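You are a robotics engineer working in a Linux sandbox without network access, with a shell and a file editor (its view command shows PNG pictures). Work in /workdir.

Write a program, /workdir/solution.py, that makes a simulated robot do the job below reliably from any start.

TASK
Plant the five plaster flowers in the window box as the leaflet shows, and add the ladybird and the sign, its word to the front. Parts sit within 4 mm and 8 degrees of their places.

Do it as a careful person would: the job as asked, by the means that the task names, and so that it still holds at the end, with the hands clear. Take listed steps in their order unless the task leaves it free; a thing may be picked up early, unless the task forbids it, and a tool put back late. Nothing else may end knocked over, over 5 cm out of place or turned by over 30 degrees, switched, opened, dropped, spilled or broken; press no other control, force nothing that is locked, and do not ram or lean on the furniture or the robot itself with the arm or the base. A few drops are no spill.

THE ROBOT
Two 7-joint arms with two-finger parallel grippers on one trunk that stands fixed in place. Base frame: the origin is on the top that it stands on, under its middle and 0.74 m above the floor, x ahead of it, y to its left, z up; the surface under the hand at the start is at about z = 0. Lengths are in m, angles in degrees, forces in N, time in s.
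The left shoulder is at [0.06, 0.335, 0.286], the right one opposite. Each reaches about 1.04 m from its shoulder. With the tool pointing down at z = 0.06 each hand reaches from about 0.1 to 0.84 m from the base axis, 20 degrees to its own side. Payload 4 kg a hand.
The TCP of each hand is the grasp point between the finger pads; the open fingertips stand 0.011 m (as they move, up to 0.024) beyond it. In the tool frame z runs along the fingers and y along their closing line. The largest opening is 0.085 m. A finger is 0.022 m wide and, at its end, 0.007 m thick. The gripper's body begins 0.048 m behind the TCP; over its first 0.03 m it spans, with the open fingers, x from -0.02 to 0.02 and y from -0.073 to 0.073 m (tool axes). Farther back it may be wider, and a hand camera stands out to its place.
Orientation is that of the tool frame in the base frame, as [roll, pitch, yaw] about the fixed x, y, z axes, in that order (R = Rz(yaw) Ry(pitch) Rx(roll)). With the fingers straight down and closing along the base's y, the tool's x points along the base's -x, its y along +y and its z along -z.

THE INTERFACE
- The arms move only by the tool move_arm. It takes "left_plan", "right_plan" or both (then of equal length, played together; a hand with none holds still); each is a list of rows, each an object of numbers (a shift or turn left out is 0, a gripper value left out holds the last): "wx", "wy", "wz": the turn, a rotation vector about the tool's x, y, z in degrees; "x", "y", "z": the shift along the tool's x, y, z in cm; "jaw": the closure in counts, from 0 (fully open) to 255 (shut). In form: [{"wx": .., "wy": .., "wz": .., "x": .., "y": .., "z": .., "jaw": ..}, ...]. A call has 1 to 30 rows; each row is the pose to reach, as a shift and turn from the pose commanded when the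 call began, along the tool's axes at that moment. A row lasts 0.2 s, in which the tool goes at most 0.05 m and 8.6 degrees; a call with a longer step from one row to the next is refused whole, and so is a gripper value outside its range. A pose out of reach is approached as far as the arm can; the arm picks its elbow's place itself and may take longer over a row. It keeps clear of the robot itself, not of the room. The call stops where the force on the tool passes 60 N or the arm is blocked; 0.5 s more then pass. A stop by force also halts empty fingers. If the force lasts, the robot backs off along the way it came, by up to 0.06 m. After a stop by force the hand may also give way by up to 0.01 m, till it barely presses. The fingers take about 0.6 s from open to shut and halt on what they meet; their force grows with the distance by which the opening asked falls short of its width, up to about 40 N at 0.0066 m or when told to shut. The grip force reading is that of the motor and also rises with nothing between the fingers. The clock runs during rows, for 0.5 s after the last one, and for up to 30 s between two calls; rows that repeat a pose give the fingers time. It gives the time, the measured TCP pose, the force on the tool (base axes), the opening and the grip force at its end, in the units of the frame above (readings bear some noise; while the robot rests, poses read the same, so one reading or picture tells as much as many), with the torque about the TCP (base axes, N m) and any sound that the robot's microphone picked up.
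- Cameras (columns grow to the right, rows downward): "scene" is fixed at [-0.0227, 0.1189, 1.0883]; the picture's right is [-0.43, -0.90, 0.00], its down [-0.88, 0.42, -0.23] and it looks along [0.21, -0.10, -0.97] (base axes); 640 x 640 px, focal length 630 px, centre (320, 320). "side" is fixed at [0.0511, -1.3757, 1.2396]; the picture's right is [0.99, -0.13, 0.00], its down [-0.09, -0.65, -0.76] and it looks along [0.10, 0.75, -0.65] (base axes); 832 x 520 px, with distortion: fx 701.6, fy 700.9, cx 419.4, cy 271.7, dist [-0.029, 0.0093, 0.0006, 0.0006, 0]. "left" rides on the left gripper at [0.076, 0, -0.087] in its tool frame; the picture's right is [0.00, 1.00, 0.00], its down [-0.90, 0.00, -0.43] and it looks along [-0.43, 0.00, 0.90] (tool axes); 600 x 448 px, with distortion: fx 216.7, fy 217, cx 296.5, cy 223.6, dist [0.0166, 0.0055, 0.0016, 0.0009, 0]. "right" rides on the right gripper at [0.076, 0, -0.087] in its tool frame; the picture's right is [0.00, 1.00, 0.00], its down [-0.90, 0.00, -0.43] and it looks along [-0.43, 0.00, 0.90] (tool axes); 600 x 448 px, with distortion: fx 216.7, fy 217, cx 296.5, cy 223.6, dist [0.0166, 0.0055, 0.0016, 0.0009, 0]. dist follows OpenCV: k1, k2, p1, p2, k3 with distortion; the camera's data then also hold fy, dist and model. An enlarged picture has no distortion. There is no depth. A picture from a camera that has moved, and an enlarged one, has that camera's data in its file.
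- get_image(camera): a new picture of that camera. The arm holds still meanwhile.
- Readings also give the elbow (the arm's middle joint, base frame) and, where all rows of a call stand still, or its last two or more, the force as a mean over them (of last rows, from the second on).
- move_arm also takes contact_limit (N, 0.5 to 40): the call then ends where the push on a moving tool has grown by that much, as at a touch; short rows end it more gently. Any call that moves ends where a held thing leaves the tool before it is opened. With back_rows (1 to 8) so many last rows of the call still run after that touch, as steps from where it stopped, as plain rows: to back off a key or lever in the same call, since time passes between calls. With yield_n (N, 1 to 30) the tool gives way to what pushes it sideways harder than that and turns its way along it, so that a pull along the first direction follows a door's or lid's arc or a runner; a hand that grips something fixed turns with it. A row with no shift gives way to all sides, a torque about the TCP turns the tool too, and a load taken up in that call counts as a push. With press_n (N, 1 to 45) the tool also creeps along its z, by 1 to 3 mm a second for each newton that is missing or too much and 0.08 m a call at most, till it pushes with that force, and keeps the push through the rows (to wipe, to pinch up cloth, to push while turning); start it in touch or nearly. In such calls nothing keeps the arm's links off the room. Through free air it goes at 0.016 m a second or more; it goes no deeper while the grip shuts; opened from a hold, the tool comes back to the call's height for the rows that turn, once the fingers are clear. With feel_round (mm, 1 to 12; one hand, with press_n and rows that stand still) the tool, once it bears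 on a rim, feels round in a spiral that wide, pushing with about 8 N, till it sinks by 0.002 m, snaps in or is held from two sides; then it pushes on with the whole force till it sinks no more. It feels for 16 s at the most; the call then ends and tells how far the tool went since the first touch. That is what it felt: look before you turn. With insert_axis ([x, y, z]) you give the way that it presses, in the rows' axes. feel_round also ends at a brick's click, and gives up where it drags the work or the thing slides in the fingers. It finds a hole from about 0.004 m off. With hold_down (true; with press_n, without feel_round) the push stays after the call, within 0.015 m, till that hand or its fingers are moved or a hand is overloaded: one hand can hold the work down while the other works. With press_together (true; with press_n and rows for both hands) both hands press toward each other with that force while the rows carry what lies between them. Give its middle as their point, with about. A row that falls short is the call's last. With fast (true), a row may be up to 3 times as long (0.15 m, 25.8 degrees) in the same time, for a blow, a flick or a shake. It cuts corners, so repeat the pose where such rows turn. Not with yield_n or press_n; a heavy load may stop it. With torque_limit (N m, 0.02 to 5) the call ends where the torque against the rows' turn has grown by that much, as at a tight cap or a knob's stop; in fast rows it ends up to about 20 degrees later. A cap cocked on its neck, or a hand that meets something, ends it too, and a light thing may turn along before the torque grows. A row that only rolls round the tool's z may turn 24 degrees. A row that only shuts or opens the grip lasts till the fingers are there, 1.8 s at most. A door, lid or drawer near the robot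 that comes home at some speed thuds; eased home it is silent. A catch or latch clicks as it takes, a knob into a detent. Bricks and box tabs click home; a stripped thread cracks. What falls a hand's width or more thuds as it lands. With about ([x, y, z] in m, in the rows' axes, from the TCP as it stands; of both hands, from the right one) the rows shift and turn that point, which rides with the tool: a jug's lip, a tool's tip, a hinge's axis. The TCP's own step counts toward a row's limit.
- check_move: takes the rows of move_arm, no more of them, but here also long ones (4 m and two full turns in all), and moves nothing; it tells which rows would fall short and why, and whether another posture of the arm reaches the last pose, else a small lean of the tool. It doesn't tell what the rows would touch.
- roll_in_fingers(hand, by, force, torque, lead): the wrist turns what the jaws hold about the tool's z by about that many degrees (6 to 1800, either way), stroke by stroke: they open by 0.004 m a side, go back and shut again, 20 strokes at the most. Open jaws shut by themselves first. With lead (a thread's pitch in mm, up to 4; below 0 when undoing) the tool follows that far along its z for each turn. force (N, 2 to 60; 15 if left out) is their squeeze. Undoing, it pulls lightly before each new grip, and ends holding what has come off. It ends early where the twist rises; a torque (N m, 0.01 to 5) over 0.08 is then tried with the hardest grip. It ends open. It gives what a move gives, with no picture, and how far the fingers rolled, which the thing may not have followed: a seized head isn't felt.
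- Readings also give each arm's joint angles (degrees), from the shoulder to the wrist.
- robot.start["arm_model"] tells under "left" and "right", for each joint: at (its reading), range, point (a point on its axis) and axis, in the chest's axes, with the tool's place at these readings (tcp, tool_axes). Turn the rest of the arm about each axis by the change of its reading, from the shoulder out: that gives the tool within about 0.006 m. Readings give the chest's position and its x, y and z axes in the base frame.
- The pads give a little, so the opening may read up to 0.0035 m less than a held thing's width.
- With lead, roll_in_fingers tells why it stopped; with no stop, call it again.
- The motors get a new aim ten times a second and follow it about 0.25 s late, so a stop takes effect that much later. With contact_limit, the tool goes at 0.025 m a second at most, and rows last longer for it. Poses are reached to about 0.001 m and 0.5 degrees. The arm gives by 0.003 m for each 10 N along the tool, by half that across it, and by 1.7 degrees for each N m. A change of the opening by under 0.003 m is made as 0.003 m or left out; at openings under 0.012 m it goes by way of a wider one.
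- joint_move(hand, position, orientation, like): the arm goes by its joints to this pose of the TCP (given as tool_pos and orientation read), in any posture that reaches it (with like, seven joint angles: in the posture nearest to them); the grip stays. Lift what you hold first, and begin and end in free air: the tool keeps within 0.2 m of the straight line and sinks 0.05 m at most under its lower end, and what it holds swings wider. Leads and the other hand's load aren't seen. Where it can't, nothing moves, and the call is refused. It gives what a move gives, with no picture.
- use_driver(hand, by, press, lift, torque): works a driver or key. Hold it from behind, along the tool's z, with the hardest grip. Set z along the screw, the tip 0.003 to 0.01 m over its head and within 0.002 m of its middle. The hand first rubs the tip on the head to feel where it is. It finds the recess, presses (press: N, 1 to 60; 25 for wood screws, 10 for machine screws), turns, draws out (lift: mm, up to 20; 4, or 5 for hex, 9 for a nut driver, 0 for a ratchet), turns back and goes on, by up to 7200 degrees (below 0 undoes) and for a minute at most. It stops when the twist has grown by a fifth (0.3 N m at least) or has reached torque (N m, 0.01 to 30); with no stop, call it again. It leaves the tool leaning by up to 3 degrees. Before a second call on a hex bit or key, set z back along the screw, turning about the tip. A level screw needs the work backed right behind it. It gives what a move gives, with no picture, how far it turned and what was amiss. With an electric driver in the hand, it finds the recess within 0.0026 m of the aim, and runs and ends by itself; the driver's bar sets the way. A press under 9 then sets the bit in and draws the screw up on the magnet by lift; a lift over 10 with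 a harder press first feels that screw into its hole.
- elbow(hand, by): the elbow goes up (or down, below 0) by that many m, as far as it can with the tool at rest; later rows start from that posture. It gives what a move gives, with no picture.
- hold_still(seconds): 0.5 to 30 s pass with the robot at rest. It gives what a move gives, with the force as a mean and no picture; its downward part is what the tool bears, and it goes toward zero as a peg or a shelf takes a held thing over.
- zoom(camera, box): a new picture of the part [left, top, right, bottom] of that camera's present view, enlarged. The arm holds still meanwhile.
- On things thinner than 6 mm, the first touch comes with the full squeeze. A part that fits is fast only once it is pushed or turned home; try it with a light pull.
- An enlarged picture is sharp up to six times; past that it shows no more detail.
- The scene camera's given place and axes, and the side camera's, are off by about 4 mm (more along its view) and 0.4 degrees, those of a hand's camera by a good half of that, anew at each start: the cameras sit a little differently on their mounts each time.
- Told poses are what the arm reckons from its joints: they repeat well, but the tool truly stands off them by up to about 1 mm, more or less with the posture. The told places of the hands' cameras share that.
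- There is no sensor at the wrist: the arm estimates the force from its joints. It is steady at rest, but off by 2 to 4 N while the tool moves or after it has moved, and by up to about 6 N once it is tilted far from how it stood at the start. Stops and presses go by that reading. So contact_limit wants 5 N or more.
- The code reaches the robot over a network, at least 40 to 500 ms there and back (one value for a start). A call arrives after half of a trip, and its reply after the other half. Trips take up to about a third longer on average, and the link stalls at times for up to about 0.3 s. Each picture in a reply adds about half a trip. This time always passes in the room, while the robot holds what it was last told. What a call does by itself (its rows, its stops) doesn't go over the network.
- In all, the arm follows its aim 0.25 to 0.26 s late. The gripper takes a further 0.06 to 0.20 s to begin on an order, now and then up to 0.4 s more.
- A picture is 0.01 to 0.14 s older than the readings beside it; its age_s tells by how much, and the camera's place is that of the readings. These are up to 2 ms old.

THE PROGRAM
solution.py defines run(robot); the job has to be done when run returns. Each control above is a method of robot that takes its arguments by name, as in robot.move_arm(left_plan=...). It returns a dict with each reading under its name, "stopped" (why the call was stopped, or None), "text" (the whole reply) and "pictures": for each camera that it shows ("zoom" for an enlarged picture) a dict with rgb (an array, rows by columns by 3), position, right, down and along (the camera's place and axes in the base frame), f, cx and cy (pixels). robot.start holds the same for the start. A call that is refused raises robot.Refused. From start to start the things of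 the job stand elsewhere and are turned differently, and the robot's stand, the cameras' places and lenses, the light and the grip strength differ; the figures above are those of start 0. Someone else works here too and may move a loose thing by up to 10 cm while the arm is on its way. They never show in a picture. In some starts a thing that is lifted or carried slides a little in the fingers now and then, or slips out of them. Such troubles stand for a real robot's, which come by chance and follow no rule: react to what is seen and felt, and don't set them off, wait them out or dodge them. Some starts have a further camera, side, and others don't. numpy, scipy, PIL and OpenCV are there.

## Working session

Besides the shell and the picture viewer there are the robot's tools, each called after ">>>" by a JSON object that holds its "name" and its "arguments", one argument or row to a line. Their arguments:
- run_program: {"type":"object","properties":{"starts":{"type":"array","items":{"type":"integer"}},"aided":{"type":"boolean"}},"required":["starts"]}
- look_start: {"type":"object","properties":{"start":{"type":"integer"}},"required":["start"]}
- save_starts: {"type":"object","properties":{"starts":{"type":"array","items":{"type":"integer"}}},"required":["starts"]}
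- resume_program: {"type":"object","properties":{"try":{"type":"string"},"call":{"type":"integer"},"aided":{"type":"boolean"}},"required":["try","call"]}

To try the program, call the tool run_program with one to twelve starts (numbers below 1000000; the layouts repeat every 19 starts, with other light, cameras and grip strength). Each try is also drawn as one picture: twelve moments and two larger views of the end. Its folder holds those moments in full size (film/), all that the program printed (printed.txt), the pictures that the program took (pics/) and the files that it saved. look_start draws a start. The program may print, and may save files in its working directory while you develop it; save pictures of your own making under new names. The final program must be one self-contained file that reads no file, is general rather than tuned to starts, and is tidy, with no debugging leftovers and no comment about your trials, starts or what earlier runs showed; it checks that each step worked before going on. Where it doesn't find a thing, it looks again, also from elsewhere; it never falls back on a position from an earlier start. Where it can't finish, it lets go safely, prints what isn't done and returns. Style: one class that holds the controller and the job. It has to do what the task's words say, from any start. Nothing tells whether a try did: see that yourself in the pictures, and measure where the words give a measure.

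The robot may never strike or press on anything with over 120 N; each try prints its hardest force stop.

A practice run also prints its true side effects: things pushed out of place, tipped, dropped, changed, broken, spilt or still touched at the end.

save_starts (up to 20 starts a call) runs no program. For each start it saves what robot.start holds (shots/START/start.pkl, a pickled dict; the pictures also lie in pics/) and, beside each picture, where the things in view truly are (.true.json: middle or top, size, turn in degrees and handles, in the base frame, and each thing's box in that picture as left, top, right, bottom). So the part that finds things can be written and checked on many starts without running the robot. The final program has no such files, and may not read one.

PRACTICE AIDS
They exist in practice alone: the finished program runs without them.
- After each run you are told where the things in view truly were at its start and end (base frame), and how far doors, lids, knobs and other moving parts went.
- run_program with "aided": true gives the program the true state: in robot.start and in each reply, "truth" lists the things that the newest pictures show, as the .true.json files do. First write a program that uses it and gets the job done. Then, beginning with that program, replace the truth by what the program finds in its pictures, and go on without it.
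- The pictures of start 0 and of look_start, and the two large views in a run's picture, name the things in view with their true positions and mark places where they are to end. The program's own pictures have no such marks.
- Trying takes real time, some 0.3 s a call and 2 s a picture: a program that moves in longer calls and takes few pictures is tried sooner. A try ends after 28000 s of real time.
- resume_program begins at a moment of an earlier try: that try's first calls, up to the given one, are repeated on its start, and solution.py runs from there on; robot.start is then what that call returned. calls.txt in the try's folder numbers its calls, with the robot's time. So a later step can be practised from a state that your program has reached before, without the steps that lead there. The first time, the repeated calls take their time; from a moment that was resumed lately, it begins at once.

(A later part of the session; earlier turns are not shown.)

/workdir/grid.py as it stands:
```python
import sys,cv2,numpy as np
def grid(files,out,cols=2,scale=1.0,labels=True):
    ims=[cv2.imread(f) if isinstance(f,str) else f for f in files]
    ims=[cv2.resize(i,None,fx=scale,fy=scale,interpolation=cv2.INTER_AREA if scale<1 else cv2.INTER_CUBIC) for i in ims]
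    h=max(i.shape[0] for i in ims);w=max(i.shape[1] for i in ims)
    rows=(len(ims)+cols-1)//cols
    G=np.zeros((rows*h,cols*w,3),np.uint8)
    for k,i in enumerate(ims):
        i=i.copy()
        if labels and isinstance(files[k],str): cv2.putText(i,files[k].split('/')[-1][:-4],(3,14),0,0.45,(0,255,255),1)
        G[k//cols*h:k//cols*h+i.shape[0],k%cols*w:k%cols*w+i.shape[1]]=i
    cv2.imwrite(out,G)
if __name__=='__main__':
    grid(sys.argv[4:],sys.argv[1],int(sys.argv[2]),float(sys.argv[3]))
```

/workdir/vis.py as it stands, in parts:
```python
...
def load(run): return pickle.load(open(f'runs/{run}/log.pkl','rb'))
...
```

```bash
cd /workdir; ls; ls runs; cat xlib.py; cat vis.py
```

```text
a1.py
a2.py
a3.py
a4.py
cal14.pkl
e1.py
e2.py
e3.py
e4.py
e5.py
grid.py
ikfit.py
mont.py
pics
runs
shots
show.py
solution.py
start0
tab.py
v
vis.py
xlib.py
002_start0
003_start14
004_start6
005_start14
006_start14
007_start0
007_start1
007_start14
007_start2
007_start3
007_start4
import numpy as np, cv2, pickle, time
from scipy.spatial.transform import Rotation as Rot
np.set_printoptions(precision=4,suppress=True,linewidth=160)
def Rz(a): return Rot.from_euler('z',a,degrees=True).as_matrix()
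def down(yaw,tilt=0,roll=0):
    """tool x toward azimuth yaw; tilt>0 swings the fingers toward tool +x"""
    return Rz(yaw)@np.diag([1.,-1,-1])@Rot.from_euler('y',tilt,degrees=True).as_matrix()@Rot.from_euler('x',roll,degrees=True).as_matrix()
CAM=np.array([0.076,0,-0.087])
class X:
    def __init__(s,robot):
        s.r=robot; s.st=robot.start; s.log=[]; s.cam={k:v for k,v in robot.start['pictures'].items()}; s.truth=robot.start.get('truth')
    def pose(s,h):
        return np.array(s.st[h+'_tool_pos']),Rot.from_euler('xyz',s.st[h+'_orientation'],degrees=True).as_matrix()
    def upd(s,r,h,tag=''):
        s.st=r
        extra=[l for l in r['text'].split('\n') if not l.startswith(('left_','right_','chest','time'))and 'joints allow' not in l]
        print(tag,h,'t',r['time'],r[h+'_tool_pos'],r[h+'_orientation'],'q',r[h+'_joint angles'],'e',r[h+'_elbow'],'F',r[h+'_wrist_force'],'w',r[h+'_width'],r[h+'_grasp_force'],extra)
        return r
    def rows(s,h,p,R,jaw=None,step=4.5,hold=2,astep=8):
        p0,R0=s.pose(h)
        if p is None:p=p0
        if R is None:R=R0
        d=R0.T@(np.array(p)-p0)*100; w=Rot.from_matrix(R0.T@R).as_rotvec(degrees=True)
        n=int(max(np.linalg.norm(d)/step,np.linalg.norm(w)/astep))+1
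        rows=[dict(x=d[0]*k/n,y=d[1]*k/n,z=d[2]*k/n,wx=w[0]*k/n,wy=w[1]*k/n,wz=w[2]*k/n) for k in list(range(1,n+1))+[n]*hold]
        if jaw is not None:
            for r in rows:r['jaw']=jaw
        return rows[:30]
    def go(s,h,p=None,R=None,jaw=None,step=4.5,hold=2,**kw):
        return s.upd(s.r.move_arm(**{h+'_plan':s.rows(h,p,R,jaw,step,hold)},**kw),h,'go')
    def jaw(s,h,j):
        return s.upd(s.r.move_arm(**{h+'_plan':[dict(jaw=j)]}),h,'jaw')
    def jm(s,h,p,R,like=None):
        kw={} if like is None else dict(like=[float(v) for v in like])
        try:
            return s.upd(s.r.joint_move(hand=h,position=[float(v) for v in p],orientation=[float(v) for v in Rot.from_matrix(R).as_euler('xyz',degrees=True)],**kw),h,'jm')
        except s.r.Refused as e: print('refused',e)
    def keep(s,pic,tag,h):
        s.log.append(dict(pic=pic,tag=tag,hand=h,st={k:v for k,v in s.st.items() if k not in('pictures','text')}))
        return pic
    def img(s,c,tag=''):
        r=s.r.get_image(camera=c); s.cam[c]=r['pictures'][c]
        return s.keep(r['pictures'][c],tag,c)
    def zoom_at(s,h,P,size,tag=''):
        c=s.cam[h]
        if h in('left','right'):
            p,R=s.pose(h); o=p+R@CAM; M=(R@np.array([[0,1,0],[-.9025,0,-.4307],[-.4307,0,.9025]]).T).T
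        else:
            o=c['position'];M=np.array([c['right'],c['down'],c['along']])
        v=M@(np.array(P)-o); u=v[:2]/v[2]*c['f']+[c['cx'],c['cy']]; k=size/2/v[2]*c['f']*np.linalg.norm(v)/v[2]
        H,W=c['rgb'].shape[:2]
        box=[int(max(0,u[0]-k)),int(max(0,u[1]-k)),int(min(W,u[0]+k)),int(min(H,u[1]+k))]
        r=s.r.zoom(camera=h,box=box); print('zoom',tag,box,r['text'][:12])
        return s.keep(r['pictures']['zoom'],tag,h)
    def thing(s,n,k=0):
        return [t for t in s.truth if t['name'].startswith(n)][k]
    def save(s):
        pickle.dump(s.log,open('log.pkl','wb'))
BASE={'left':np.array([0.06,0.33]),'right':np.array([0.06,-0.33])}
def wrap(a): return (a+180)%360-180
def split(R):
    z=R[:,2]; ax=np.cross([0,0,-1.],z); n=np.linalg.norm(ax)
    sw=ax/n*np.arctan2(n,-z[2]) if n>1e-9 else np.zeros(3)
    xx=Rot.from_rotvec(-sw).apply(R[:,0]); return np.degrees(np.arctan2(xx[1],xx[0])),sw
def azim(h,p,R):
    w=(p-0.3095*R[:,2])[:2]-BASE[h]; return np.degrees(np.arctan2(w[1],w[0]))
def travel(s,h,p,R,jaw=None,hold=3):
    p=np.array(p,float); p0,R0=s.pose(h)
    y0,s0=split(R0); y1,s1=split(R)
    q7=s.st[h+'_joint angles'][6]*(1 if h=='right' else -1)
    a0=azim(h,p0,R0); a1=azim(h,p,R)
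    y0=a0+q7+wrap(y0-a0-q7); y1=a1+wrap(y1-a1)
    n=int(max(np.linalg.norm(p-p0)/0.045,(abs(y1-y0)+np.degrees(np.linalg.norm(s1-s0)))/8))+1
    P=[(p0+(p-p0)*k/n,Rot.from_rotvec(s0+(s1-s0)*k/n).as_matrix()@down(y0+(y1-y0)*k/n)) for k in list(range(1,n+1))]
    while P:
        part,P=P[:21],P[21:]
        if not P: part=part+[part[-1]]*hold
        rows=[]
        for pp,RR in part:
            d=R0.T@(pp-p0)*100; w=Rot.from_matrix(R0.T@RR).as_rotvec(degrees=True)
            rows.append(dict(x=d[0],y=d[1],z=d[2],wx=w[0],wy=w[1],wz=w[2]))
            if jaw is not None: rows[-1]['jaw']=jaw
        s.upd(s.r.move_arm(**{h+'_plan':rows}),h,'tr'); p0,R0=part[-1]
X.travel=travel
def rod(a,t):
    K=np.array([[0,-a[2],a[1]],[a[2],0,-a[0]],[-a[1],a[0],0]]); return np.eye(3)+np.sin(t)*K+(1-np.cos(t))*K@K
def fkm(m,q):
    R=np.eye(3); t=np.array([0,0,0.286]); P=[];A=[]
    for i in range(7):
        p=np.array(m['point'][i]);a=np.array(m['axis'][i],float);a/=np.linalg.norm(a)
        P.append(R@p+t);A.append(R@a); r=rod(a,q[i]-np.radians(m['at'][i])); t=t+R@(p-r@p); R=R@r
    tcp=R@m['tcp']+t; P=np.array(P);A=np.array(A)
    return tcp,R@np.array(m['tool_axes']).T,np.vstack([np.cross(A,tcp-P).T,A.T]),P
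def canon(m,h,p,R):
    sg=1 if h=='right' else -1; az=azim(h,np.array(p),R)
    q=np.radians([sg*az,25,0,110,0,45,sg*wrap(split(R)[0]-az)]); k=[0,1,3,4,5,6]
    for it in range(40):
        t,Rr,Jm,_=fkm(m,q); e=np.r_[p-t,Rot.from_matrix(R@Rr.T).as_rotvec()]; Jm=Jm[:,k]
        d=Jm.T@np.linalg.solve(Jm@Jm.T+1e-5*np.eye(6),e); q[k]+=d/max(1,np.abs(d).max()/0.3)
    return np.degrees(q)
import numpy as np, cv2, pickle
from scipy.spatial.transform import Rotation as Rot
from scipy.optimize import least_squares
from scipy.ndimage import map_coordinates
np.set_printoptions(precision=4,suppress=True,linewidth=160)
class V:
    def __init__(s,pic,corr=np.zeros(6)):
        s.pic=pic; s.rgb=pic['rgb']; s.f=pic['f']; s.fy=pic.get('fy',s.f); s.c=np.array([pic['cx'],pic['cy']]); s.dist=pic.get('dist')
        M=np.array([pic['right'],pic['down'],pic['along']]); u,_,vt=np.linalg.svd(M); s.M0=u@vt; s.o0=np.array(pic['position']); s.set(corr)
    def set(s,c):
        s.M=Rot.from_rotvec(c[3:]).as_matrix().T@s.M0; s.o=s.o0+s.M0.T@c[:3]; return s
    def proj(s,P):
        v=(np.asarray(P)-s.o)@s.M.T; x=v[...,0]/v[...,2]; y=v[...,1]/v[...,2]
        if s.dist is not None:
            k1,k2,p1,p2,k3=s.dist; r=x*x+y*y; g=1+r*(k1+r*(k2+r*k3))
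            x,y=x*g+2*p1*x*y+p2*(r+2*x*x),y*g+p1*(r+2*y*y)+2*p2*x*y
        return np.stack([x*s.f+s.c[0]-OFF,y*s.fy+s.c[1]-OFF],-1)
    def ray(s,u):
        u=np.asarray(u,float); x=(u+OFF-s.c)/[s.f,s.fy]
        if s.dist is not None:
            x=cv2.undistortPoints(x.reshape(-1,1,2),np.eye(3),np.array(s.dist,float)).reshape(x.shape)
        return np.concatenate([x,np.ones(x.shape[:-1]+(1,))],-1)@s.M
    def hit(s,u,z):
        d=s.ray(u); return s.o+d*((z-s.o[2])/d[...,2:])
    def ortho(s,c,yaw,size,res,z):
        a=np.radians(yaw); ex=np.array([np.cos(a),np.sin(a),0]); ey=np.array([-np.sin(a),np.cos(a),0])
        W,H=int(size[0]/res),int(size[1]/res)
        X,Y=np.meshgrid((np.arange(W)-(W-1)/2)*res,-(np.arange(H)-(H-1)/2)*res)
        P=np.array([c[0],c[1],z])+X[...,None]*ex+Y[...,None]*ey
        u=s.proj(P).astype(np.float32); return cv2.remap(s.rgb,u[...,0],u[...,1],cv2.INTER_CUBIC)
OFF=0.5
def sample(img,u):
    u=u.astype(np.float32); return cv2.remap(img,u[...,0],u[...,1],cv2.INTER_LINEAR,borderMode=cv2.BORDER_REPLICATE)
def circle(v,C,r,span,sign=-1,n=48):
    lum=v.rgb.astype(np.float32)@np.array([.3,.6,.1],np.float32)
    C=np.array(C,float)
    for it in range(4):
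        a=np.arange(n)*2*np.pi/n; d=np.stack([np.cos(a),np.sin(a),0*a],-1); t=np.linspace(-span,span,61)
        pr=sample(lum,v.proj(C+d[:,None]*(r+t)[None,:,None]))
        g=np.maximum(sign*np.gradient(cv2.GaussianBlur(pr,(9,1),2),axis=1),0); g=np.maximum(g-0.5*g.max(1,keepdims=True),0)
        e=(g*t).sum(1)/(g.sum(1)+1e-9)
        A=np.c_[d[:,:2],np.ones(n)]; s=least_squares(lambda x:A@x-e,np.zeros(3),loss='cauchy',f_scale=1e-4,x_scale=1e-3)
        C[:2]+=s.x[:2]; r+=s.x[2]; span=max(span*0.7,0.0015)
    return C,r,np.median(abs(s.fun))
def load(run): return pickle.load(open(f'runs/{run}/log.pkl','rb'))
def calibrate(views,c,yaw,verbose=True,free=False):
    obs=[]
    def rings(x):
        ex=np.array([np.cos(x[2]),np.sin(x[2]),0]); ey=np.array([-ex[1],ex[0],0])
        return np.array([x[0],x[1],x[3]])+np.arange(-2,3)[:,None]*x[4]*ex+RY*ey
    x0=np.array([c[0],c[1],np.radians(yaw),0.040,0.060])
    for v in views:
        g=v.rgb.astype(int); m=((g[...,1]-g[...,2]>25)&(g[...,1]-g[...,0]>8)&(g[...,1]>90)).astype(np.uint8)
        n,l,st,ce=cv2.connectedComponentsWithStats(m); P=v.hit(ce[1:][st[1:,4]>60],0.040)
        for k,p in enumerate(rings(x0)):
            d=np.linalg.norm(P-p,axis=1)
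            if len(d)==0 or d.min()>0.012: continue
            C,r,e=circle(v,P[d.argmin()],0.010,0.003)
            u=v.proj(C)
            if e<0.0001 and 25<u[0]<v.rgb.shape[1]-25 and 25<u[1]<v.rgb.shape[0]-25: obs.append((v,k,u,r,e))
    def res(x):
        R=rings(x[6:]); 
        for v in views:v.set(x[:6])
        return np.concatenate([(v.hit(u,x[9])-R[k])[:2]*1e3 for v,k,u,r,e in obs]+[[(x[10]-0.060)*(0 if free else 1e5)]])
    s=least_squares(res,np.r_[np.zeros(6),x0],x_scale=1e-3,loss='soft_l1',f_scale=0.2)
    if verbose:
        print('mount mm',s.x[:3]*1e3,'deg',np.degrees(s.x[3:6]),'planter',s.x[6:8],np.degrees(s.x[8]),s.x[9:],'rms',s.fun.std())
        print('sd',np.sqrt(np.diag(np.linalg.pinv(s.jac.T@s.jac)))*s.fun.std()*1e3)
        for (v,k,u,r,e),f in zip(obs,s.fun[:-1].reshape(-1,2)): print(views.index(v),k,f'{r*1e3:.2f} {e*1e3:.3f}',f)
    res(s.x); return s.x
RY=0.022
```

```bash
cd /workdir; cat e5.py; cat runs/007_start14/printed.txt | cut -c1-400; cat show.py; cat a2.py; cat tab.py
```

```text
def run(robot):
    x=X(robot); t0=time.time(); print('T0',t0); AM=robot.start['arm_model']
    def jm(h,p,R):
        q=canon(AM[h],h,np.array(p),R); print('like',q.round(1)); t=time.time(); x.jm(h,p,R,q); print('   real',round(time.time()-t,1))
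    jm('left',[0.38,0.28,0.30],down(60))
    jm('right',[0.38,-0.2,0.30],down(60))
    jm('right',[0.38,-0.2,0.30],down(-60))
    jm('right',[0.30,-0.1,0.15],down(160))
    jm('right',[0.30,-0.1,0.15],down(0,20))
    jm('right',[0.50,-0.3,0.20],down(0))
    jm('right',[0.20,-0.25,0.20],down(180+40,25))
    jm('right',[0.25,0.0,0.20],down(0))
    if abs(robot.start['left_tool_pos'][1]-0.5936)<1e-3:
        for yaw in (0,90):
            if yaw: jm('right',[0.25,0.0,0.20],down(yaw))
            x.jaw('right',150)
            p0,R0=x.pose('right')
            for px,py in ((0.13,0),(0.12,0),(0.11,0),(0.10,0),(0.09,0),(0.09,-0.04),(0.07,-0.07),(0.03,-0.09),(0.0,-0.10)):
                rows=[]
                for P in ([px,py,0.2],[px,py,0.1],[px,py,0.06],[px,py,0.028]):
                    d=R0.T@(np.array(P)-p0)*100; rows.append(dict(x=d[0],y=d[1],z=d[2]))
                print(yaw,px,py,robot.check_move(right_plan=rows)['text'])
        x.zoom_at('right',[0.0,0,0.06],0.25,'post')
        jm('right',[0.2,-0.12,0.12],down(-60,-10)); x.zoom_at('right',[0.0,0,0.06],0.25,'post')
        jm('right',[0.36,-0.25,0.25],down(-90,-30)); jm('right',[0.33,-0.08,0.25],down(-90,-90)); x.zoom_at('right',[0.0,0,0.1],0.25,'post')
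        for yaw in (0,90):
            jm('left',[0.33,0.30,0.22],down(yaw))
            for j in ((0,) if yaw==0 else (0,100,190)):
                x.jaw('left',j); x.zoom_at('right',[0.33,0.3,0.28],0.26,'grip')
        x.img('right','gripw')
        x.save()
    print('T1',time.time(),time.time()-t0)
T0 1798356903.3098195
like [  8.7   3.4   0.  104.5   0.   72.1 -68.6]
jm left t 4.3 [0.3799, 0.2803, 0.3] [-179.9, 0.0, 60.2] q [1.6, 3.7, -7.5, 104.2, 0.6, 72.2, -69.4] e [0.0863, 0.335, 0.7061] F [-1.5, 0.7, 0.7] w 0.0853 0.0 []
   real 3.2
like [ 21.9   6.2   0.  101.3   0.   72.4  38.1]
jm right t 9.6 [0.3798, -0.2003, 0.2999] [179.8, 0.2, 60.2] q [23.0, 6.2, 1.0, 101.3, 0.2, 72.6, 38.2] e [0.1039, -0.317, 0.704] F [1.0, 1.7, 1.5] w 0.0853 0.0 []
   real 3.9
like [ 21.9   6.2   0.  101.3   0.   72.4 -81.9]
jm right t 16.4 [0.3803, -0.2001, 0.2996] [-179.9, 0.0, -60.1] q [24.9, 6.1, 3.4, 101.5, -0.4, 72.3, -81.5] e [0.1029, -0.3159, 0.7041] F [-1.0, 0.1, 0.9] w 0.0853 0.0 []
   real 5.5
like [ 43.6  16.4   0.  120.8   0.   42.9 116.4]
jm right t 27.1 [0.3002, -0.1, 0.1507] [-180.0, 0.1, 159.9] q [44.8, 16.2, 1.6, 120.7, -0.6, 43.0, 117.0] e [0.147, -0.2512, 0.6901] F [-0.4, 0.1, 1.2] w 0.0853 0.1 []
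   real 8.9
like [ 59.5  11.7   0.  133.1  36.5  29.7 -90.6]
jm right t 38.4 [0.3001, -0.0998, 0.1498] [-179.9, -20.2, -0.1] q [59.9, 11.7, 0.3, 133.3, 36.8, 29.6, -91.1] e [0.1069, -0.2588, 0.6979] F [0.2, -0.1, 1.2] w 0.0853 0.1 []
   real 8.5
like [ 3.7 24.   0.  96.8  0.  59.2 -3.7]
jm right t 43.5 [0.4998, -0.3001, 0.2] [-179.9, -0.1, 0.1] q [3.4, 23.9, -0.4, 96.9, 0.1, 59.1, -3.7] e [0.2301, -0.325, 0.6709] F [0.8, -0.4, 0.5] w 0.0853 0.1 []
   real 4.7
like [  34.1    9.2    0.   125.4    2.7   70.3 -175.5]
jm right t 52.9 [0.1999, -0.2496, 0.2] [180.0, -24.8, -139.7] q [36.0, 8.9, 2.0, 125.6, 2.5, 70.1, -175.1] e [0.116, -0.296, 0.701] F [2.3, 1.0, -0.2] w 0.0853 0.1 []
   real 7.9
like [ 59.9  16.9   0.  107.8   0.   55.3 -59.9]
jm right t 59.5 [0.25, 0.0003, 0.1999] [179.7, 0.0, -0.1] q [58.5, 17.2, -2.0, 107.5, 0.9, 55.6, -61.0] e [0.129, -0.2271, 0.688] F [-1.7, 0.4, 1.0] w 0.0853 0.1 []
   real 5.5
jaw right t 60.7 [0.25, 0.0002, 0.1998] [179.7, 0.0, -0.2] q [58.5, 17.2, -2.0, 107.5, 0.9, 55.6, -61.0] e [0.129, -0.2271, 0.688] F [-1.7, 0.6, 1.0] w 0.0356 0.0 []
0 0.13 0 every row is in reach
0 0.12 0 every row is in reach
0 0.11 0 every row is in reach
0 0.1 0 every row is in reach
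0 0.09 0 every row is in reach
0 0.09 -0.04 every row is in reach
0 0.07 -0.07 every row is in reach
0 0.03 -0.09 every row is in reach
0 0.0 -0.1 every row is in reach
like [ 59.9  16.9   0.  107.8   0.   55.3  30.1]
jm right t 66.7 [0.2501, -0.0, 0.2001] [180.0, -0.1, 90.1] q [57.1, 17.0, -3.4, 107.8, 1.2, 55.2, 29.0] e [0.131, -0.2299, 0.6881] F [0.6, -0.6, 1.5] w 0.0356 0.0 []
   real 4.2
jaw right t 67.4 [0.25, 0.0001, 0.2001] [180.0, -0.1, 90.1] q [57.1, 17.0, -3.4, 107.8, 1.2, 55.2, 29.0] e [0.131, -0.2299, 0.6881] F [0.5, -0.6, 1.6] w 0.0356 0.0 []
90 0.13 0 every row is in reach
90 0.12 0 every row is in reach
90 0.11 0 every row is in reach
90 0.1 0 every row is in reach
90 0.09 0 right hand would fall short: row 4 (row 4: the arm would meet the robot's body; short by 0.019 m and 0.0 degrees; no clear posture reaches the last pose from here; it does with the tool turned by [0.0, 15.0, 0.0] degrees about the base axes)
90 0.09 -0.04 every row is in reach
90 0.07 -0.07 every row is in reach
90 0.03 -0.09 every row is in reach
90 0.0 -0.1 right hand would fall short: row 2, 3, 4 (row 2: the arm would meet the robot's body; short by 0.021 m and 0.0 degrees; no clear posture reaches the last pose from here; it does with the tool turned by [0.0, 30.0, 0.0] degrees about the base axes)
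zoom post [0, 30, 234, 362] 1.37 times; 
like [ 44.1  11.    0.  139.8 -20.8  28.3 -85.8]
jm right t 74.8 [0.1999, -0.1198, 0.1198] [-179.9, 10.2, -59.9] q [44.0, 10.9, 0.1, 139.9, -21.3, 28.3, -85.1] e [0.1208, -0.278, 0.6989] F [0.6, 0.4, 0.5] w 0.0356 0.1 []
   real 7.1
zoom post [265, 230, 503, 448] 2.11 times; 
like [-14.2   7.5   0.  118.6 -32.1  65.7 -59.2]
jm right t 78.2 [0.3605, -0.2504, 0.2504] [-179.8, 30.1, -89.9] q [-10.3, 7.4, 4.5, 118.7, -32.7, 66.1, -58.3] e [0.113, -0.3449, 0.703] F [-1.4, 1.0, -0.6] w 0.0356 0.0 []
   real 3.6
like [-12.6  49.1   0.  138.6 -77.5  88.3   7.5]
solution.py:125: UserWarning: Gimbal lock detected. Setting third angle to zero since it is not possible to uniquely determine all angles.
  jm('right',[0.36,-0.25,0.25],down(-90,-30)); jm('right',[0.33,-0.08,0.25],down(-90,-90)); x.zoom_at('right',[0.0,0,0.1],0.25,'post')
jm right t 82.3 [0.3304, -0.0798, 0.2499] [86.4, 89.9, 176.5] q [-13.3, 49.1, -0.9, 138.4, -77.4, 87.7, 7.0] e [0.3679, -0.408, 0.561] F [-2.1, -1.1, 3.1] w 0.0356 0.0 []
   real 4.3
zoom post [175, 0, 600, 448] 1.03 times; 
like [  6.1   1.6   0.  122.7   0.   55.7  -6.1]
jm left t 86.4 [0.3296, 0.3, 0.2198] [179.9, 0.1, 0.1] q [-2.3, 1.9, -8.4, 122.5, 0.2, 55.7, -6.4] e [0.073, 0.3359, 0.7058] F [-0.2, -1.2, 1.7] w 0.0853 0.1 []
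   real 3.8
jaw left t 87.2 [0.3296, 0.3001, 0.2199] [179.9, 0.0, 0.1] q [-2.3, 1.8, -8.4, 122.4, 0.2, 55.8, -6.4] e [0.072, 0.3359, 0.7059] F [-0.3, -1.1, 1.8] w 0.0853 0.0 []
zoom grip [234, 112, 358, 236] 3.62 times; 
like [  6.1   1.6   0.  122.7   0.   55.7 -96.1]
jm left t 92.5 [0.3299, 0.3002, 0.2198] [-180.0, 0.1, 89.7] q [0.3, 1.8, -5.7, 122.6, 0.0, 55.7, -95.7] e [0.0721, 0.3352, 0.706] F [-0.8, 0.9, 0.1] w 0.0853 0.1 []
   real 4.9
jaw left t 93.3 [0.3299, 0.3002, 0.2197] [-180.0, 0.1, 89.7] q [0.3, 1.8, -5.7, 122.5, 0.0, 55.7, -95.7] e [0.0721, 0.3352, 0.706] F [-0.8, 1.0, 0.2] w 0.0853 0.1 []
zoom grip [234, 112, 358, 236] 3.62 times; 
jaw left t 94.6 [0.3299, 0.3001, 0.2197] [180.0, 0.1, 90.2] q [0.3, 1.8, -5.7, 122.6, 0.0, 55.7, -96.2] e [0.0721, 0.3352, 0.706] F [-2.0, 0.9, 0.2] w 0.0524 0.1 []
zoom grip [234, 112, 358, 236] 3.62 times; 
jaw left t 95.9 [0.3299, 0.3001, 0.2196] [180.0, 0.1, 90.2] q [0.3, 1.8, -5.7, 122.6, 0.0, 55.7, -96.2] e [0.0721, 0.3352, 0.706] F [-1.9, 1.0, 0.2] w 0.0213 0.2 []
zoom grip [234, 112, 358, 236] 3.62 times; 
T1 1798357003.819186 100.50936698913574
import sys,pickle
from grid import grid
L=pickle.load(open(f'runs/{sys.argv[1]}/log.pkl','rb'))
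tags=sys.argv[5:]
grid([l['pic']['rgb'][...,::-1] for l in L if any(l['tag'].startswith(t) for t in tags)],sys.argv[2],int(sys.argv[3]),float(sys.argv[4]))
from vis import *
import json,glob
from grid import grid
def truth(i):
    seen={}
    for f in glob.glob(f'shots/{i}/pics/*.true.json'):
        for t in json.load(open(f))['things']: seen[(t['name'],tuple(t['centre']))]=t
    return list(seen.values())
if __name__=='__main__':
    ims=[]
    for i in range(19):
        s=pickle.load(open(f'shots/{i}/start.pkl','rb'))
        v=V(s['pictures']['scene'])
        im=v.ortho([0.3,0.1],-90,(1.3,1.0),0.0025,0).copy()
        for y in np.arange(-0.5,0.8,0.1):
            u=int(260-(y-0.1)/0.0025); cv2.line(im,(u,0),(u,8),(255,0,0)); cv2.putText(im,f'{y:.1f}',(u-12,20),0,0.35,(255,0,0))
        for x in np.arange(-0.1,0.8,0.1):
            u=int(200-(x-0.3)/0.0025); cv2.line(im,(0,u),(8,u),(255,0,0)); cv2.putText(im,f'{x:.1f}',(10,u+4),0,0.35,(255,0,0))
        cv2.putText(im,str(i),(470,390),0,0.8,(255,255,0),2)
        ims.append(im[...,::-1])
        T=truth(i); L=[t for t in T if t['name']=='long stem'][0]; a=np.radians(L['yaw']); R=np.array([[np.cos(a),np.sin(a)],[-np.sin(a),np.cos(a)]])
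        print(i,sorted((t['name'][0],tuple(np.round(R@(np.array(t['centre'])-L['centre'])[:2]*1e3).astype(int).tolist())) for t in T if 'stem' in t['name']),set(t['foot_top_z'][0] for t in T))
    grid(ims[:9],'v/a.png',3); grid(ims[9:18],'v/b.png',3)
import json,glob
names=set()
for i in range(19):
    seen={}
    for f in glob.glob(f'shots/{i}/pics/*.true.json'):
        for t in json.load(open(f))['things']:
            seen[(t['name'],tuple(t['centre']))]=t
            names.add(t['name'])
    print('---',i)
    print('; '.join(f"{k[0].split()[0]} {k[1][0]:.3f},{k[1][1]:.3f} y{t['yaw']:.0f}"+(f" TILT{t['tilt']}" if t['tilt'] else '') for k,t in sorted(seen.items())))
print(names)
```

```bash
cd /workdir; python3 show.py 007_start14 v/a.png 3 0.9 post grip; python3 tab.py; cat grid.py; python3 -c "
import pickle
s=pickle.load(open('shots/0/start.pkl','rb')); print(s.keys()); print(s['arm_model']); print({k:(v if k!='rgb' else v.shape) for k,v in s['pictures']['right'].items()})"
```

```text
--- 0
blue 0.137,-0.161 y169; leaf 0.088,0.124 y-165; leaf 0.204,0.143 y6; leaf 0.263,-0.300 y-90; leaf 0.351,0.306 y-163; leaf 0.433,-0.261 y177; long 0.466,0.229 y-87; medium 0.416,0.227 y-87; medium 0.469,0.160 y-87; pink 0.442,-0.317 y15; plaster 0.319,-0.056 y-85; purple 0.543,-0.322 y13; red 0.143,-0.409 y-28; short 0.373,0.190 y-87; short 0.419,0.157 y-87; yellow 0.477,-0.196 y-93
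--- 1
blue 0.237,-0.312 y-164; leaf 0.011,-0.094 y46; leaf 0.078,0.118 y-27; leaf 0.085,-0.030 y112; leaf 0.410,-0.160 y91; leaf 0.422,0.102 y150; long 0.348,0.332 y-68; medium 0.302,0.313 y-68; medium 0.374,0.267 y-68; pink 0.282,-0.233 y-168; plaster 0.304,-0.020 y-89; purple 0.192,-0.219 y-124; red 0.171,-0.408 y110; short 0.273,0.264 y-68; short 0.328,0.248 y-68; yellow 0.173,-0.073 y-116
--- 2
blue 0.459,-0.193 y-142; leaf 0.075,0.208 y-60; leaf 0.199,0.172 y-88; leaf 0.217,-0.036 y-63; leaf 0.458,0.187 y-132; leaf 0.463,-0.087 y-99; long 0.417,0.397 y-91; medium 0.367,0.398 y-91; medium 0.416,0.327 y-91; pink 0.248,0.157 y-81; plaster 0.345,0.092 y-89; purple 0.574,-0.250 y-142; red 0.094,-0.036 y79; short 0.322,0.364 y-91; short 0.366,0.328 y-91; yellow 0.366,-0.140 y-135
--- 3
blue 0.243,-0.307 y105; leaf 0.162,-0.095 y-88; leaf 0.229,0.024 y168; leaf 0.380,-0.452 y-165; leaf 0.465,-0.180 y45; leaf 0.474,-0.081 y-98; long 0.322,0.223 y-112; medium 0.275,0.241 y-112; medium 0.296,0.158 y-112; pink 0.146,-0.169 y123; plaster 0.356,-0.084 y-91; purple 0.512,-0.363 y-32; red 0.153,-0.276 y155; short 0.220,0.225 y-112; short 0.249,0.176 y-112; yellow 0.241,-0.237 y173
--- 4
blue 0.520,-0.240 y-76; leaf 0.071,0.203 y119; leaf 0.178,-0.315 y146; leaf 0.215,0.298 y-174; leaf 0.439,-0.258 y-43; leaf 0.478,0.134 y104; long 0.436,0.394 y-76; medium 0.388,0.382 y-76; medium 0.454,0.326 y-76; pink 0.148,0.009 y-54; plaster 0.375,0.032 y-95; purple 0.449,-0.351 y143; red 0.402,-0.170 y124; short 0.353,0.336 y-76; short 0.405,0.314 y-76; yellow 0.230,-0.214 y-69
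--- 5
blue 0.040,-0.126 y-133; leaf -0.026,0.167 y-93; leaf 0.044,-0.219 y-172; leaf 0.376,-0.287 y-42; leaf 0.383,-0.133 y139; leaf 0.383,0.121 y8; long 0.320,0.334 y-79; medium 0.271,0.324 y-79; medium 0.334,0.265 y-79; pink 0.256,-0.331 y-168; plaster 0.242,0.005 y-88; purple 0.371,-0.007 y-142; red 0.320,-0.413 y133; short 0.234,0.281 y-79; short 0.285,0.256 y-79; yellow 0.141,-0.204 y104
--- 6
blue 0.471,-0.316 y57; leaf 0.164,0.153 y-32; leaf 0.165,-0.077 y-128; leaf 0.234,-0.259 y31; leaf 0.474,0.133 y165; leaf 0.480,0.028 y19; long 0.407,0.374 y-79; medium 0.358,0.365 y-79; medium 0.420,0.305 y-79; pink 0.586,-0.282 y-94; plaster 0.365,0.036 y-91; purple 0.408,-0.195 y173; red 0.220,-0.178 y139; short 0.320,0.322 y-79; short 0.371,0.296 y-79; yellow 0.155,0.036 y-17
--- 7
blue 0.477,-0.282 y135; leaf 0.123,0.212 y15; leaf 0.202,0.043 y151; leaf 0.400,-0.235 y145; leaf 0.470,-0.001 y9; leaf 0.474,-0.225 y174; long 0.407,0.342 y-90; medium 0.357,0.342 y-90; medium 0.407,0.272 y-90; pink 0.326,-0.194 y-48; plaster 0.312,0.049 y87; purple 0.484,-0.126 y57; red 0.204,-0.269 y-99; short 0.312,0.307 y-90; short 0.357,0.272 y-90; yellow 0.070,-0.206 y-61
--- 8
blue 0.415,-0.276 y-119; leaf 0.089,-0.090 y88; leaf 0.127,0.064 y130; leaf 0.207,-0.207 y-49; leaf 0.309,-0.277 y-173; leaf 0.440,-0.070 y-135; long 0.395,0.233 y-96; medium 0.345,0.239 y-96; medium 0.387,0.164 y-96; pink 0.472,-0.362 y116; plaster 0.315,-0.052 y-91; purple 0.185,-0.395 y37; red 0.346,-0.427 y-125; short 0.297,0.209 y-96; short 0.338,0.169 y-96; yellow 0.263,-0.381 y14
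--- 9
blue 0.375,-0.192 y172; leaf 0.112,-0.131 y104; leaf 0.147,0.126 y-121; leaf 0.168,0.298 y-103; leaf 0.302,-0.178 y39; leaf 0.421,0.144 y-172; long 0.391,0.407 y-77; medium 0.342,0.396 y-77; medium 0.407,0.339 y-77; pink 0.417,-0.019 y118; plaster 0.299,0.092 y-88; purple 0.392,-0.275 y-126; red 0.133,0.007 y-65; short 0.306,0.352 y-77; short 0.358,0.328 y-77; yellow 0.256,-0.107 y-67
--- 10
blue 0.268,-0.287 y5; leaf 0.118,-0.072 y-25; leaf 0.139,0.100 y113; leaf 0.205,0.313 y-112; leaf 0.210,0.025 y-92; leaf 0.470,-0.015 y39; long 0.443,0.441 y-73; medium 0.395,0.427 y-73; medium 0.464,0.374 y-73; pink 0.089,-0.165 y-14; plaster 0.336,0.082 y-83; purple 0.452,-0.153 y38; red 0.382,-0.237 y168; short 0.362,0.380 y-73; short 0.416,0.360 y-73; yellow 0.183,-0.297 y-135
--- 11
blue 0.255,-0.275 y-91; leaf 0.063,-0.122 y73; leaf 0.092,0.020 y-122; leaf 0.102,0.127 y103; leaf 0.486,0.082 y30; leaf 0.553,-0.222 y-24; long 0.378,0.344 y-97; medium 0.328,0.350 y-97; medium 0.369,0.274 y-97; pink 0.169,0.058 y41; plaster 0.330,0.049 y-84; purple 0.403,-0.171 y88; red 0.222,-0.186 y163; short 0.279,0.321 y-97; short 0.319,0.280 y-97; yellow 0.342,-0.262 y170
--- 12
blue 0.219,-0.321 y24; leaf 0.098,-0.049 y64; leaf 0.146,0.024 y-90; leaf 0.164,0.157 y11; leaf 0.209,-0.162 y-155; leaf 0.478,-0.317 y115; long 0.405,0.336 y-87; medium 0.355,0.333 y-87; medium 0.410,0.266 y-87; pink 0.556,-0.324 y172; plaster 0.331,0.018 y-90; purple 0.353,-0.212 y171; red 0.606,-0.192 y70; short 0.313,0.296 y-87; short 0.360,0.263 y-87; yellow 0.137,-0.237 y-179
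--- 13
blue 0.479,-0.069 y-137; leaf 0.148,0.083 y-173; leaf 0.228,0.198 y132; leaf 0.234,-0.204 y100; leaf 0.459,0.119 y-133; leaf 0.487,0.024 y57; long 0.373,0.362 y-89; medium 0.323,0.361 y-89; medium 0.374,0.292 y-89; pink 0.397,-0.338 y94; plaster 0.343,0.041 y-88; purple 0.406,-0.273 y-14; red 0.129,-0.029 y9; short 0.278,0.325 y-89; short 0.324,0.291 y-89; yellow 0.079,-0.233 y129
--- 14
blue 0.123,0.015 y-146; leaf 0.051,0.459 y165; leaf 0.076,-0.068 y132; leaf 0.174,0.299 y-63; leaf 0.404,0.228 y-65; leaf 0.421,-0.077 y150; long 0.390,0.494 y-116; medium 0.345,0.516 y-116; medium 0.359,0.431 y-116; pink 0.042,0.226 y140; plaster 0.294,0.152 y-87; purple 0.421,0.081 y-83; red 0.429,0.014 y44; short 0.289,0.505 y-116; short 0.314,0.453 y-116; yellow 0.066,0.136 y-48
--- 15
blue 0.116,-0.125 y-32; leaf 0.086,0.122 y-142; leaf 0.137,-0.028 y144; leaf 0.199,0.231 y-161; leaf 0.228,0.109 y110; leaf 0.481,-0.122 y89; long 0.435,0.426 y-100; medium 0.386,0.435 y-100; medium 0.423,0.357 y-100; pink 0.535,-0.175 y76; plaster 0.353,0.074 y96; purple 0.602,-0.120 y-154; red 0.365,-0.239 y34; short 0.335,0.408 y-100; short 0.374,0.366 y-100; yellow 0.234,-0.249 y76
--- 16
blue 0.437,-0.306 y-167; leaf 0.106,-0.007 y-72; leaf 0.221,-0.030 y-39; leaf 0.223,0.112 y-51; leaf 0.452,-0.030 y-67; leaf 0.468,0.156 y59; long 0.375,0.312 y-83; medium 0.326,0.306 y-83; medium 0.384,0.243 y-83; pink 0.170,-0.182 y-110; plaster 0.355,-0.009 y-92; purple 0.297,-0.416 y154; red 0.035,-0.110 y100; short 0.285,0.265 y-83; short 0.335,0.236 y-83; yellow 0.346,-0.221 y-116
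--- 17
blue 0.189,0.135 y85; leaf 0.087,0.199 y174; leaf 0.097,0.036 y97; leaf 0.199,0.256 y-169; leaf 0.408,-0.269 y50; leaf 0.472,-0.043 y-102; long 0.489,0.334 y-99; medium 0.440,0.342 y-99; medium 0.477,0.265 y-99; pink 0.492,-0.208 y-123; plaster 0.312,0.053 y93; purple 0.245,-0.141 y15; red 0.266,-0.324 y-117; short 0.389,0.315 y-99; short 0.428,0.273 y-99; yellow 0.458,0.048 y118
--- 18
blue 0.121,-0.230 y27; leaf 0.121,0.184 y170; leaf 0.160,-0.069 y-171; leaf 0.238,-0.023 y-119; leaf 0.374,-0.321 y86; leaf 0.374,-0.153 y108; long 0.391,0.401 y-66; medium 0.345,0.381 y-66; medium 0.419,0.337 y-66; pink 0.227,0.113 y63; plaster 0.350,0.048 y-92; purple 0.464,-0.134 y54; red 0.437,-0.296 y-122; short 0.318,0.331 y-66; short 0.373,0.317 y-66; yellow 0.218,-0.130 y158
{'red rose head', 'long stem', 'leaf pair', 'pink daisy head', 'yellow daisy head', 'purple bud head', 'blue star flower head', 'medium stem', 'short stem', 'plaster planter'}
import sys,cv2,numpy as np
def grid(files,out,cols=2,scale=1.0,labels=True):
    ims=[cv2.imread(f) if isinstance(f,str) else f for f in files]
    ims=[cv2.resize(i,None,fx=scale,fy=scale,interpolation=cv2.INTER_AREA if scale<1 else cv2.INTER_CUBIC) for i in ims]
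    h=max(i.shape[0] for i in ims);w=max(i.shape[1] for i in ims)
    rows=(len(ims)+cols-1)//cols
    G=np.zeros((rows*h,cols*w,3),np.uint8)
    for k,i in enumerate(ims):
        i=i.copy()
        if labels and isinstance(files[k],str): cv2.putText(i,files[k].split('/')[-1][:-4],(3,14),0,0.45,(0,255,255),1)
        G[k//cols*h:k//cols*h+i.shape[0],k%cols*w:k%cols*w+i.shape[1]]=i
    cv2.imwrite(out,G)
if __name__=='__main__':
    grid(sys.argv[4:],sys.argv[1],int(sys.argv[2]),float(sys.argv[3]))
dict_keys(['stopped', 'text', 'time', 'left_tool_pos', 'left_orientation', 'left_wrist_force', 'left_ft_torque', 'left_width', 'left_grasp_force', 'left_joint angles', 'left_elbow', 'right_tool_pos', 'right_orientation', 'right_wrist_force', 'right_ft_torque', 'right_width', 'right_grasp_force', 'right_joint angles', 'right_elbow', 'chest position', 'chest axes', 'pictures', 'arm_model'])
{'left': {'at': [0.22, 5.55, -15.98, 97.62, 1.56, 77.03, 163.5], 'range': [[-175.0, 175.0], [-126.0, 126.0], [-175.0, 175.0], [2.0, 145.0], [-175.0, 175.0], [-117.0, 117.0], [-175.0, 175.0]], 'point': [[0.06, 0.33, -0.1283], [0.06, 0.3354, 0.0], [0.0804, 0.3417, 0.2094], [0.0989, 0.3355, 0.419], [0.2919, 0.2717, 0.3725], [0.3909, 0.2422, 0.3488], [0.3909, 0.242, 0.1813]], 'axis': [[0.0, 0.0, -1.0], [0.0039, 1.0, 0.0], [0.0966, -0.0004, 0.9953], [0.2778, 0.9603, -0.0266], [0.9345, -0.2766, -0.224], [0.2838, 0.9589, 0.0], [0.0004, -0.0001, -1.0]], 'slides': [False, False, False, False, False, False, False], 'tcp': [0.391, 0.242, 0.0393], 'tool_axes': [[-1.0, -0.0003, -0.0004], [-0.0003, 1.0, -0.0001], [0.0004, -0.0001, -1.0]]}, 'right': {'at': [-5.07, 18.56, -42.31, 83.35, 12.48, 82.83, 142.69], 'range': [[-175.0, 175.0], [-126.0, 126.0], [-175.0, 175.0], [2.0, 145.0], [-175.0, 175.0], [-117.0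, 117.0], [-175.0, 175.0]], 'point': [[0.06, -0.33, -0.1283], [0.0595, -0.3354, 0.0], [0.1257, -0.3476, 0.1995], [0.1887, -0.3485, 0.4003], [0.3496, -0.2181, 0.3758], [0.4331, -0.1543, 0.3627], [0.4331, -0.1541, 0.1952]], 'axis': [[0.0, 0.0, 1.0], [0.0884, 0.9961, 0.0], [-0.317, 0.0281, -0.948], [-0.5703, 0.7931, 0.2142], [-0.7894, -0.6012, 0.1241], [-0.6059, 0.7956, -0.0001], [-0.0006, -0.0003, 1.0]], 'slides': [False, False, False, False, False, False, False], 'tcp': [0.4332, -0.1541, 0.0532], 'tool_axes': [[-1.0, 0.0004, -0.0006], [0.0004, 1.0, 0.0003], [0.0006, 0.0003, -1.0]]}}
{'position': array([ 0.3577, -0.1544,  0.4252]), 'right': array([9.0e-04, 1.0e+00, 4.1e-03]), 'down': array([ 0.9023, -0.0026,  0.4311]), 'along': array([ 0.4311,  0.0033, -0.9023]), 'f': 216.7, 'cx': 296.5, 'cy': 223.6, 'fy': 217.0, 'dist': array([0.0166, 0.0055, 0.0016, 0.0009, 0.    ]), 'model': 'radial', 'age_s': 0.019, 'rgb': (448, 600, 3)}
```

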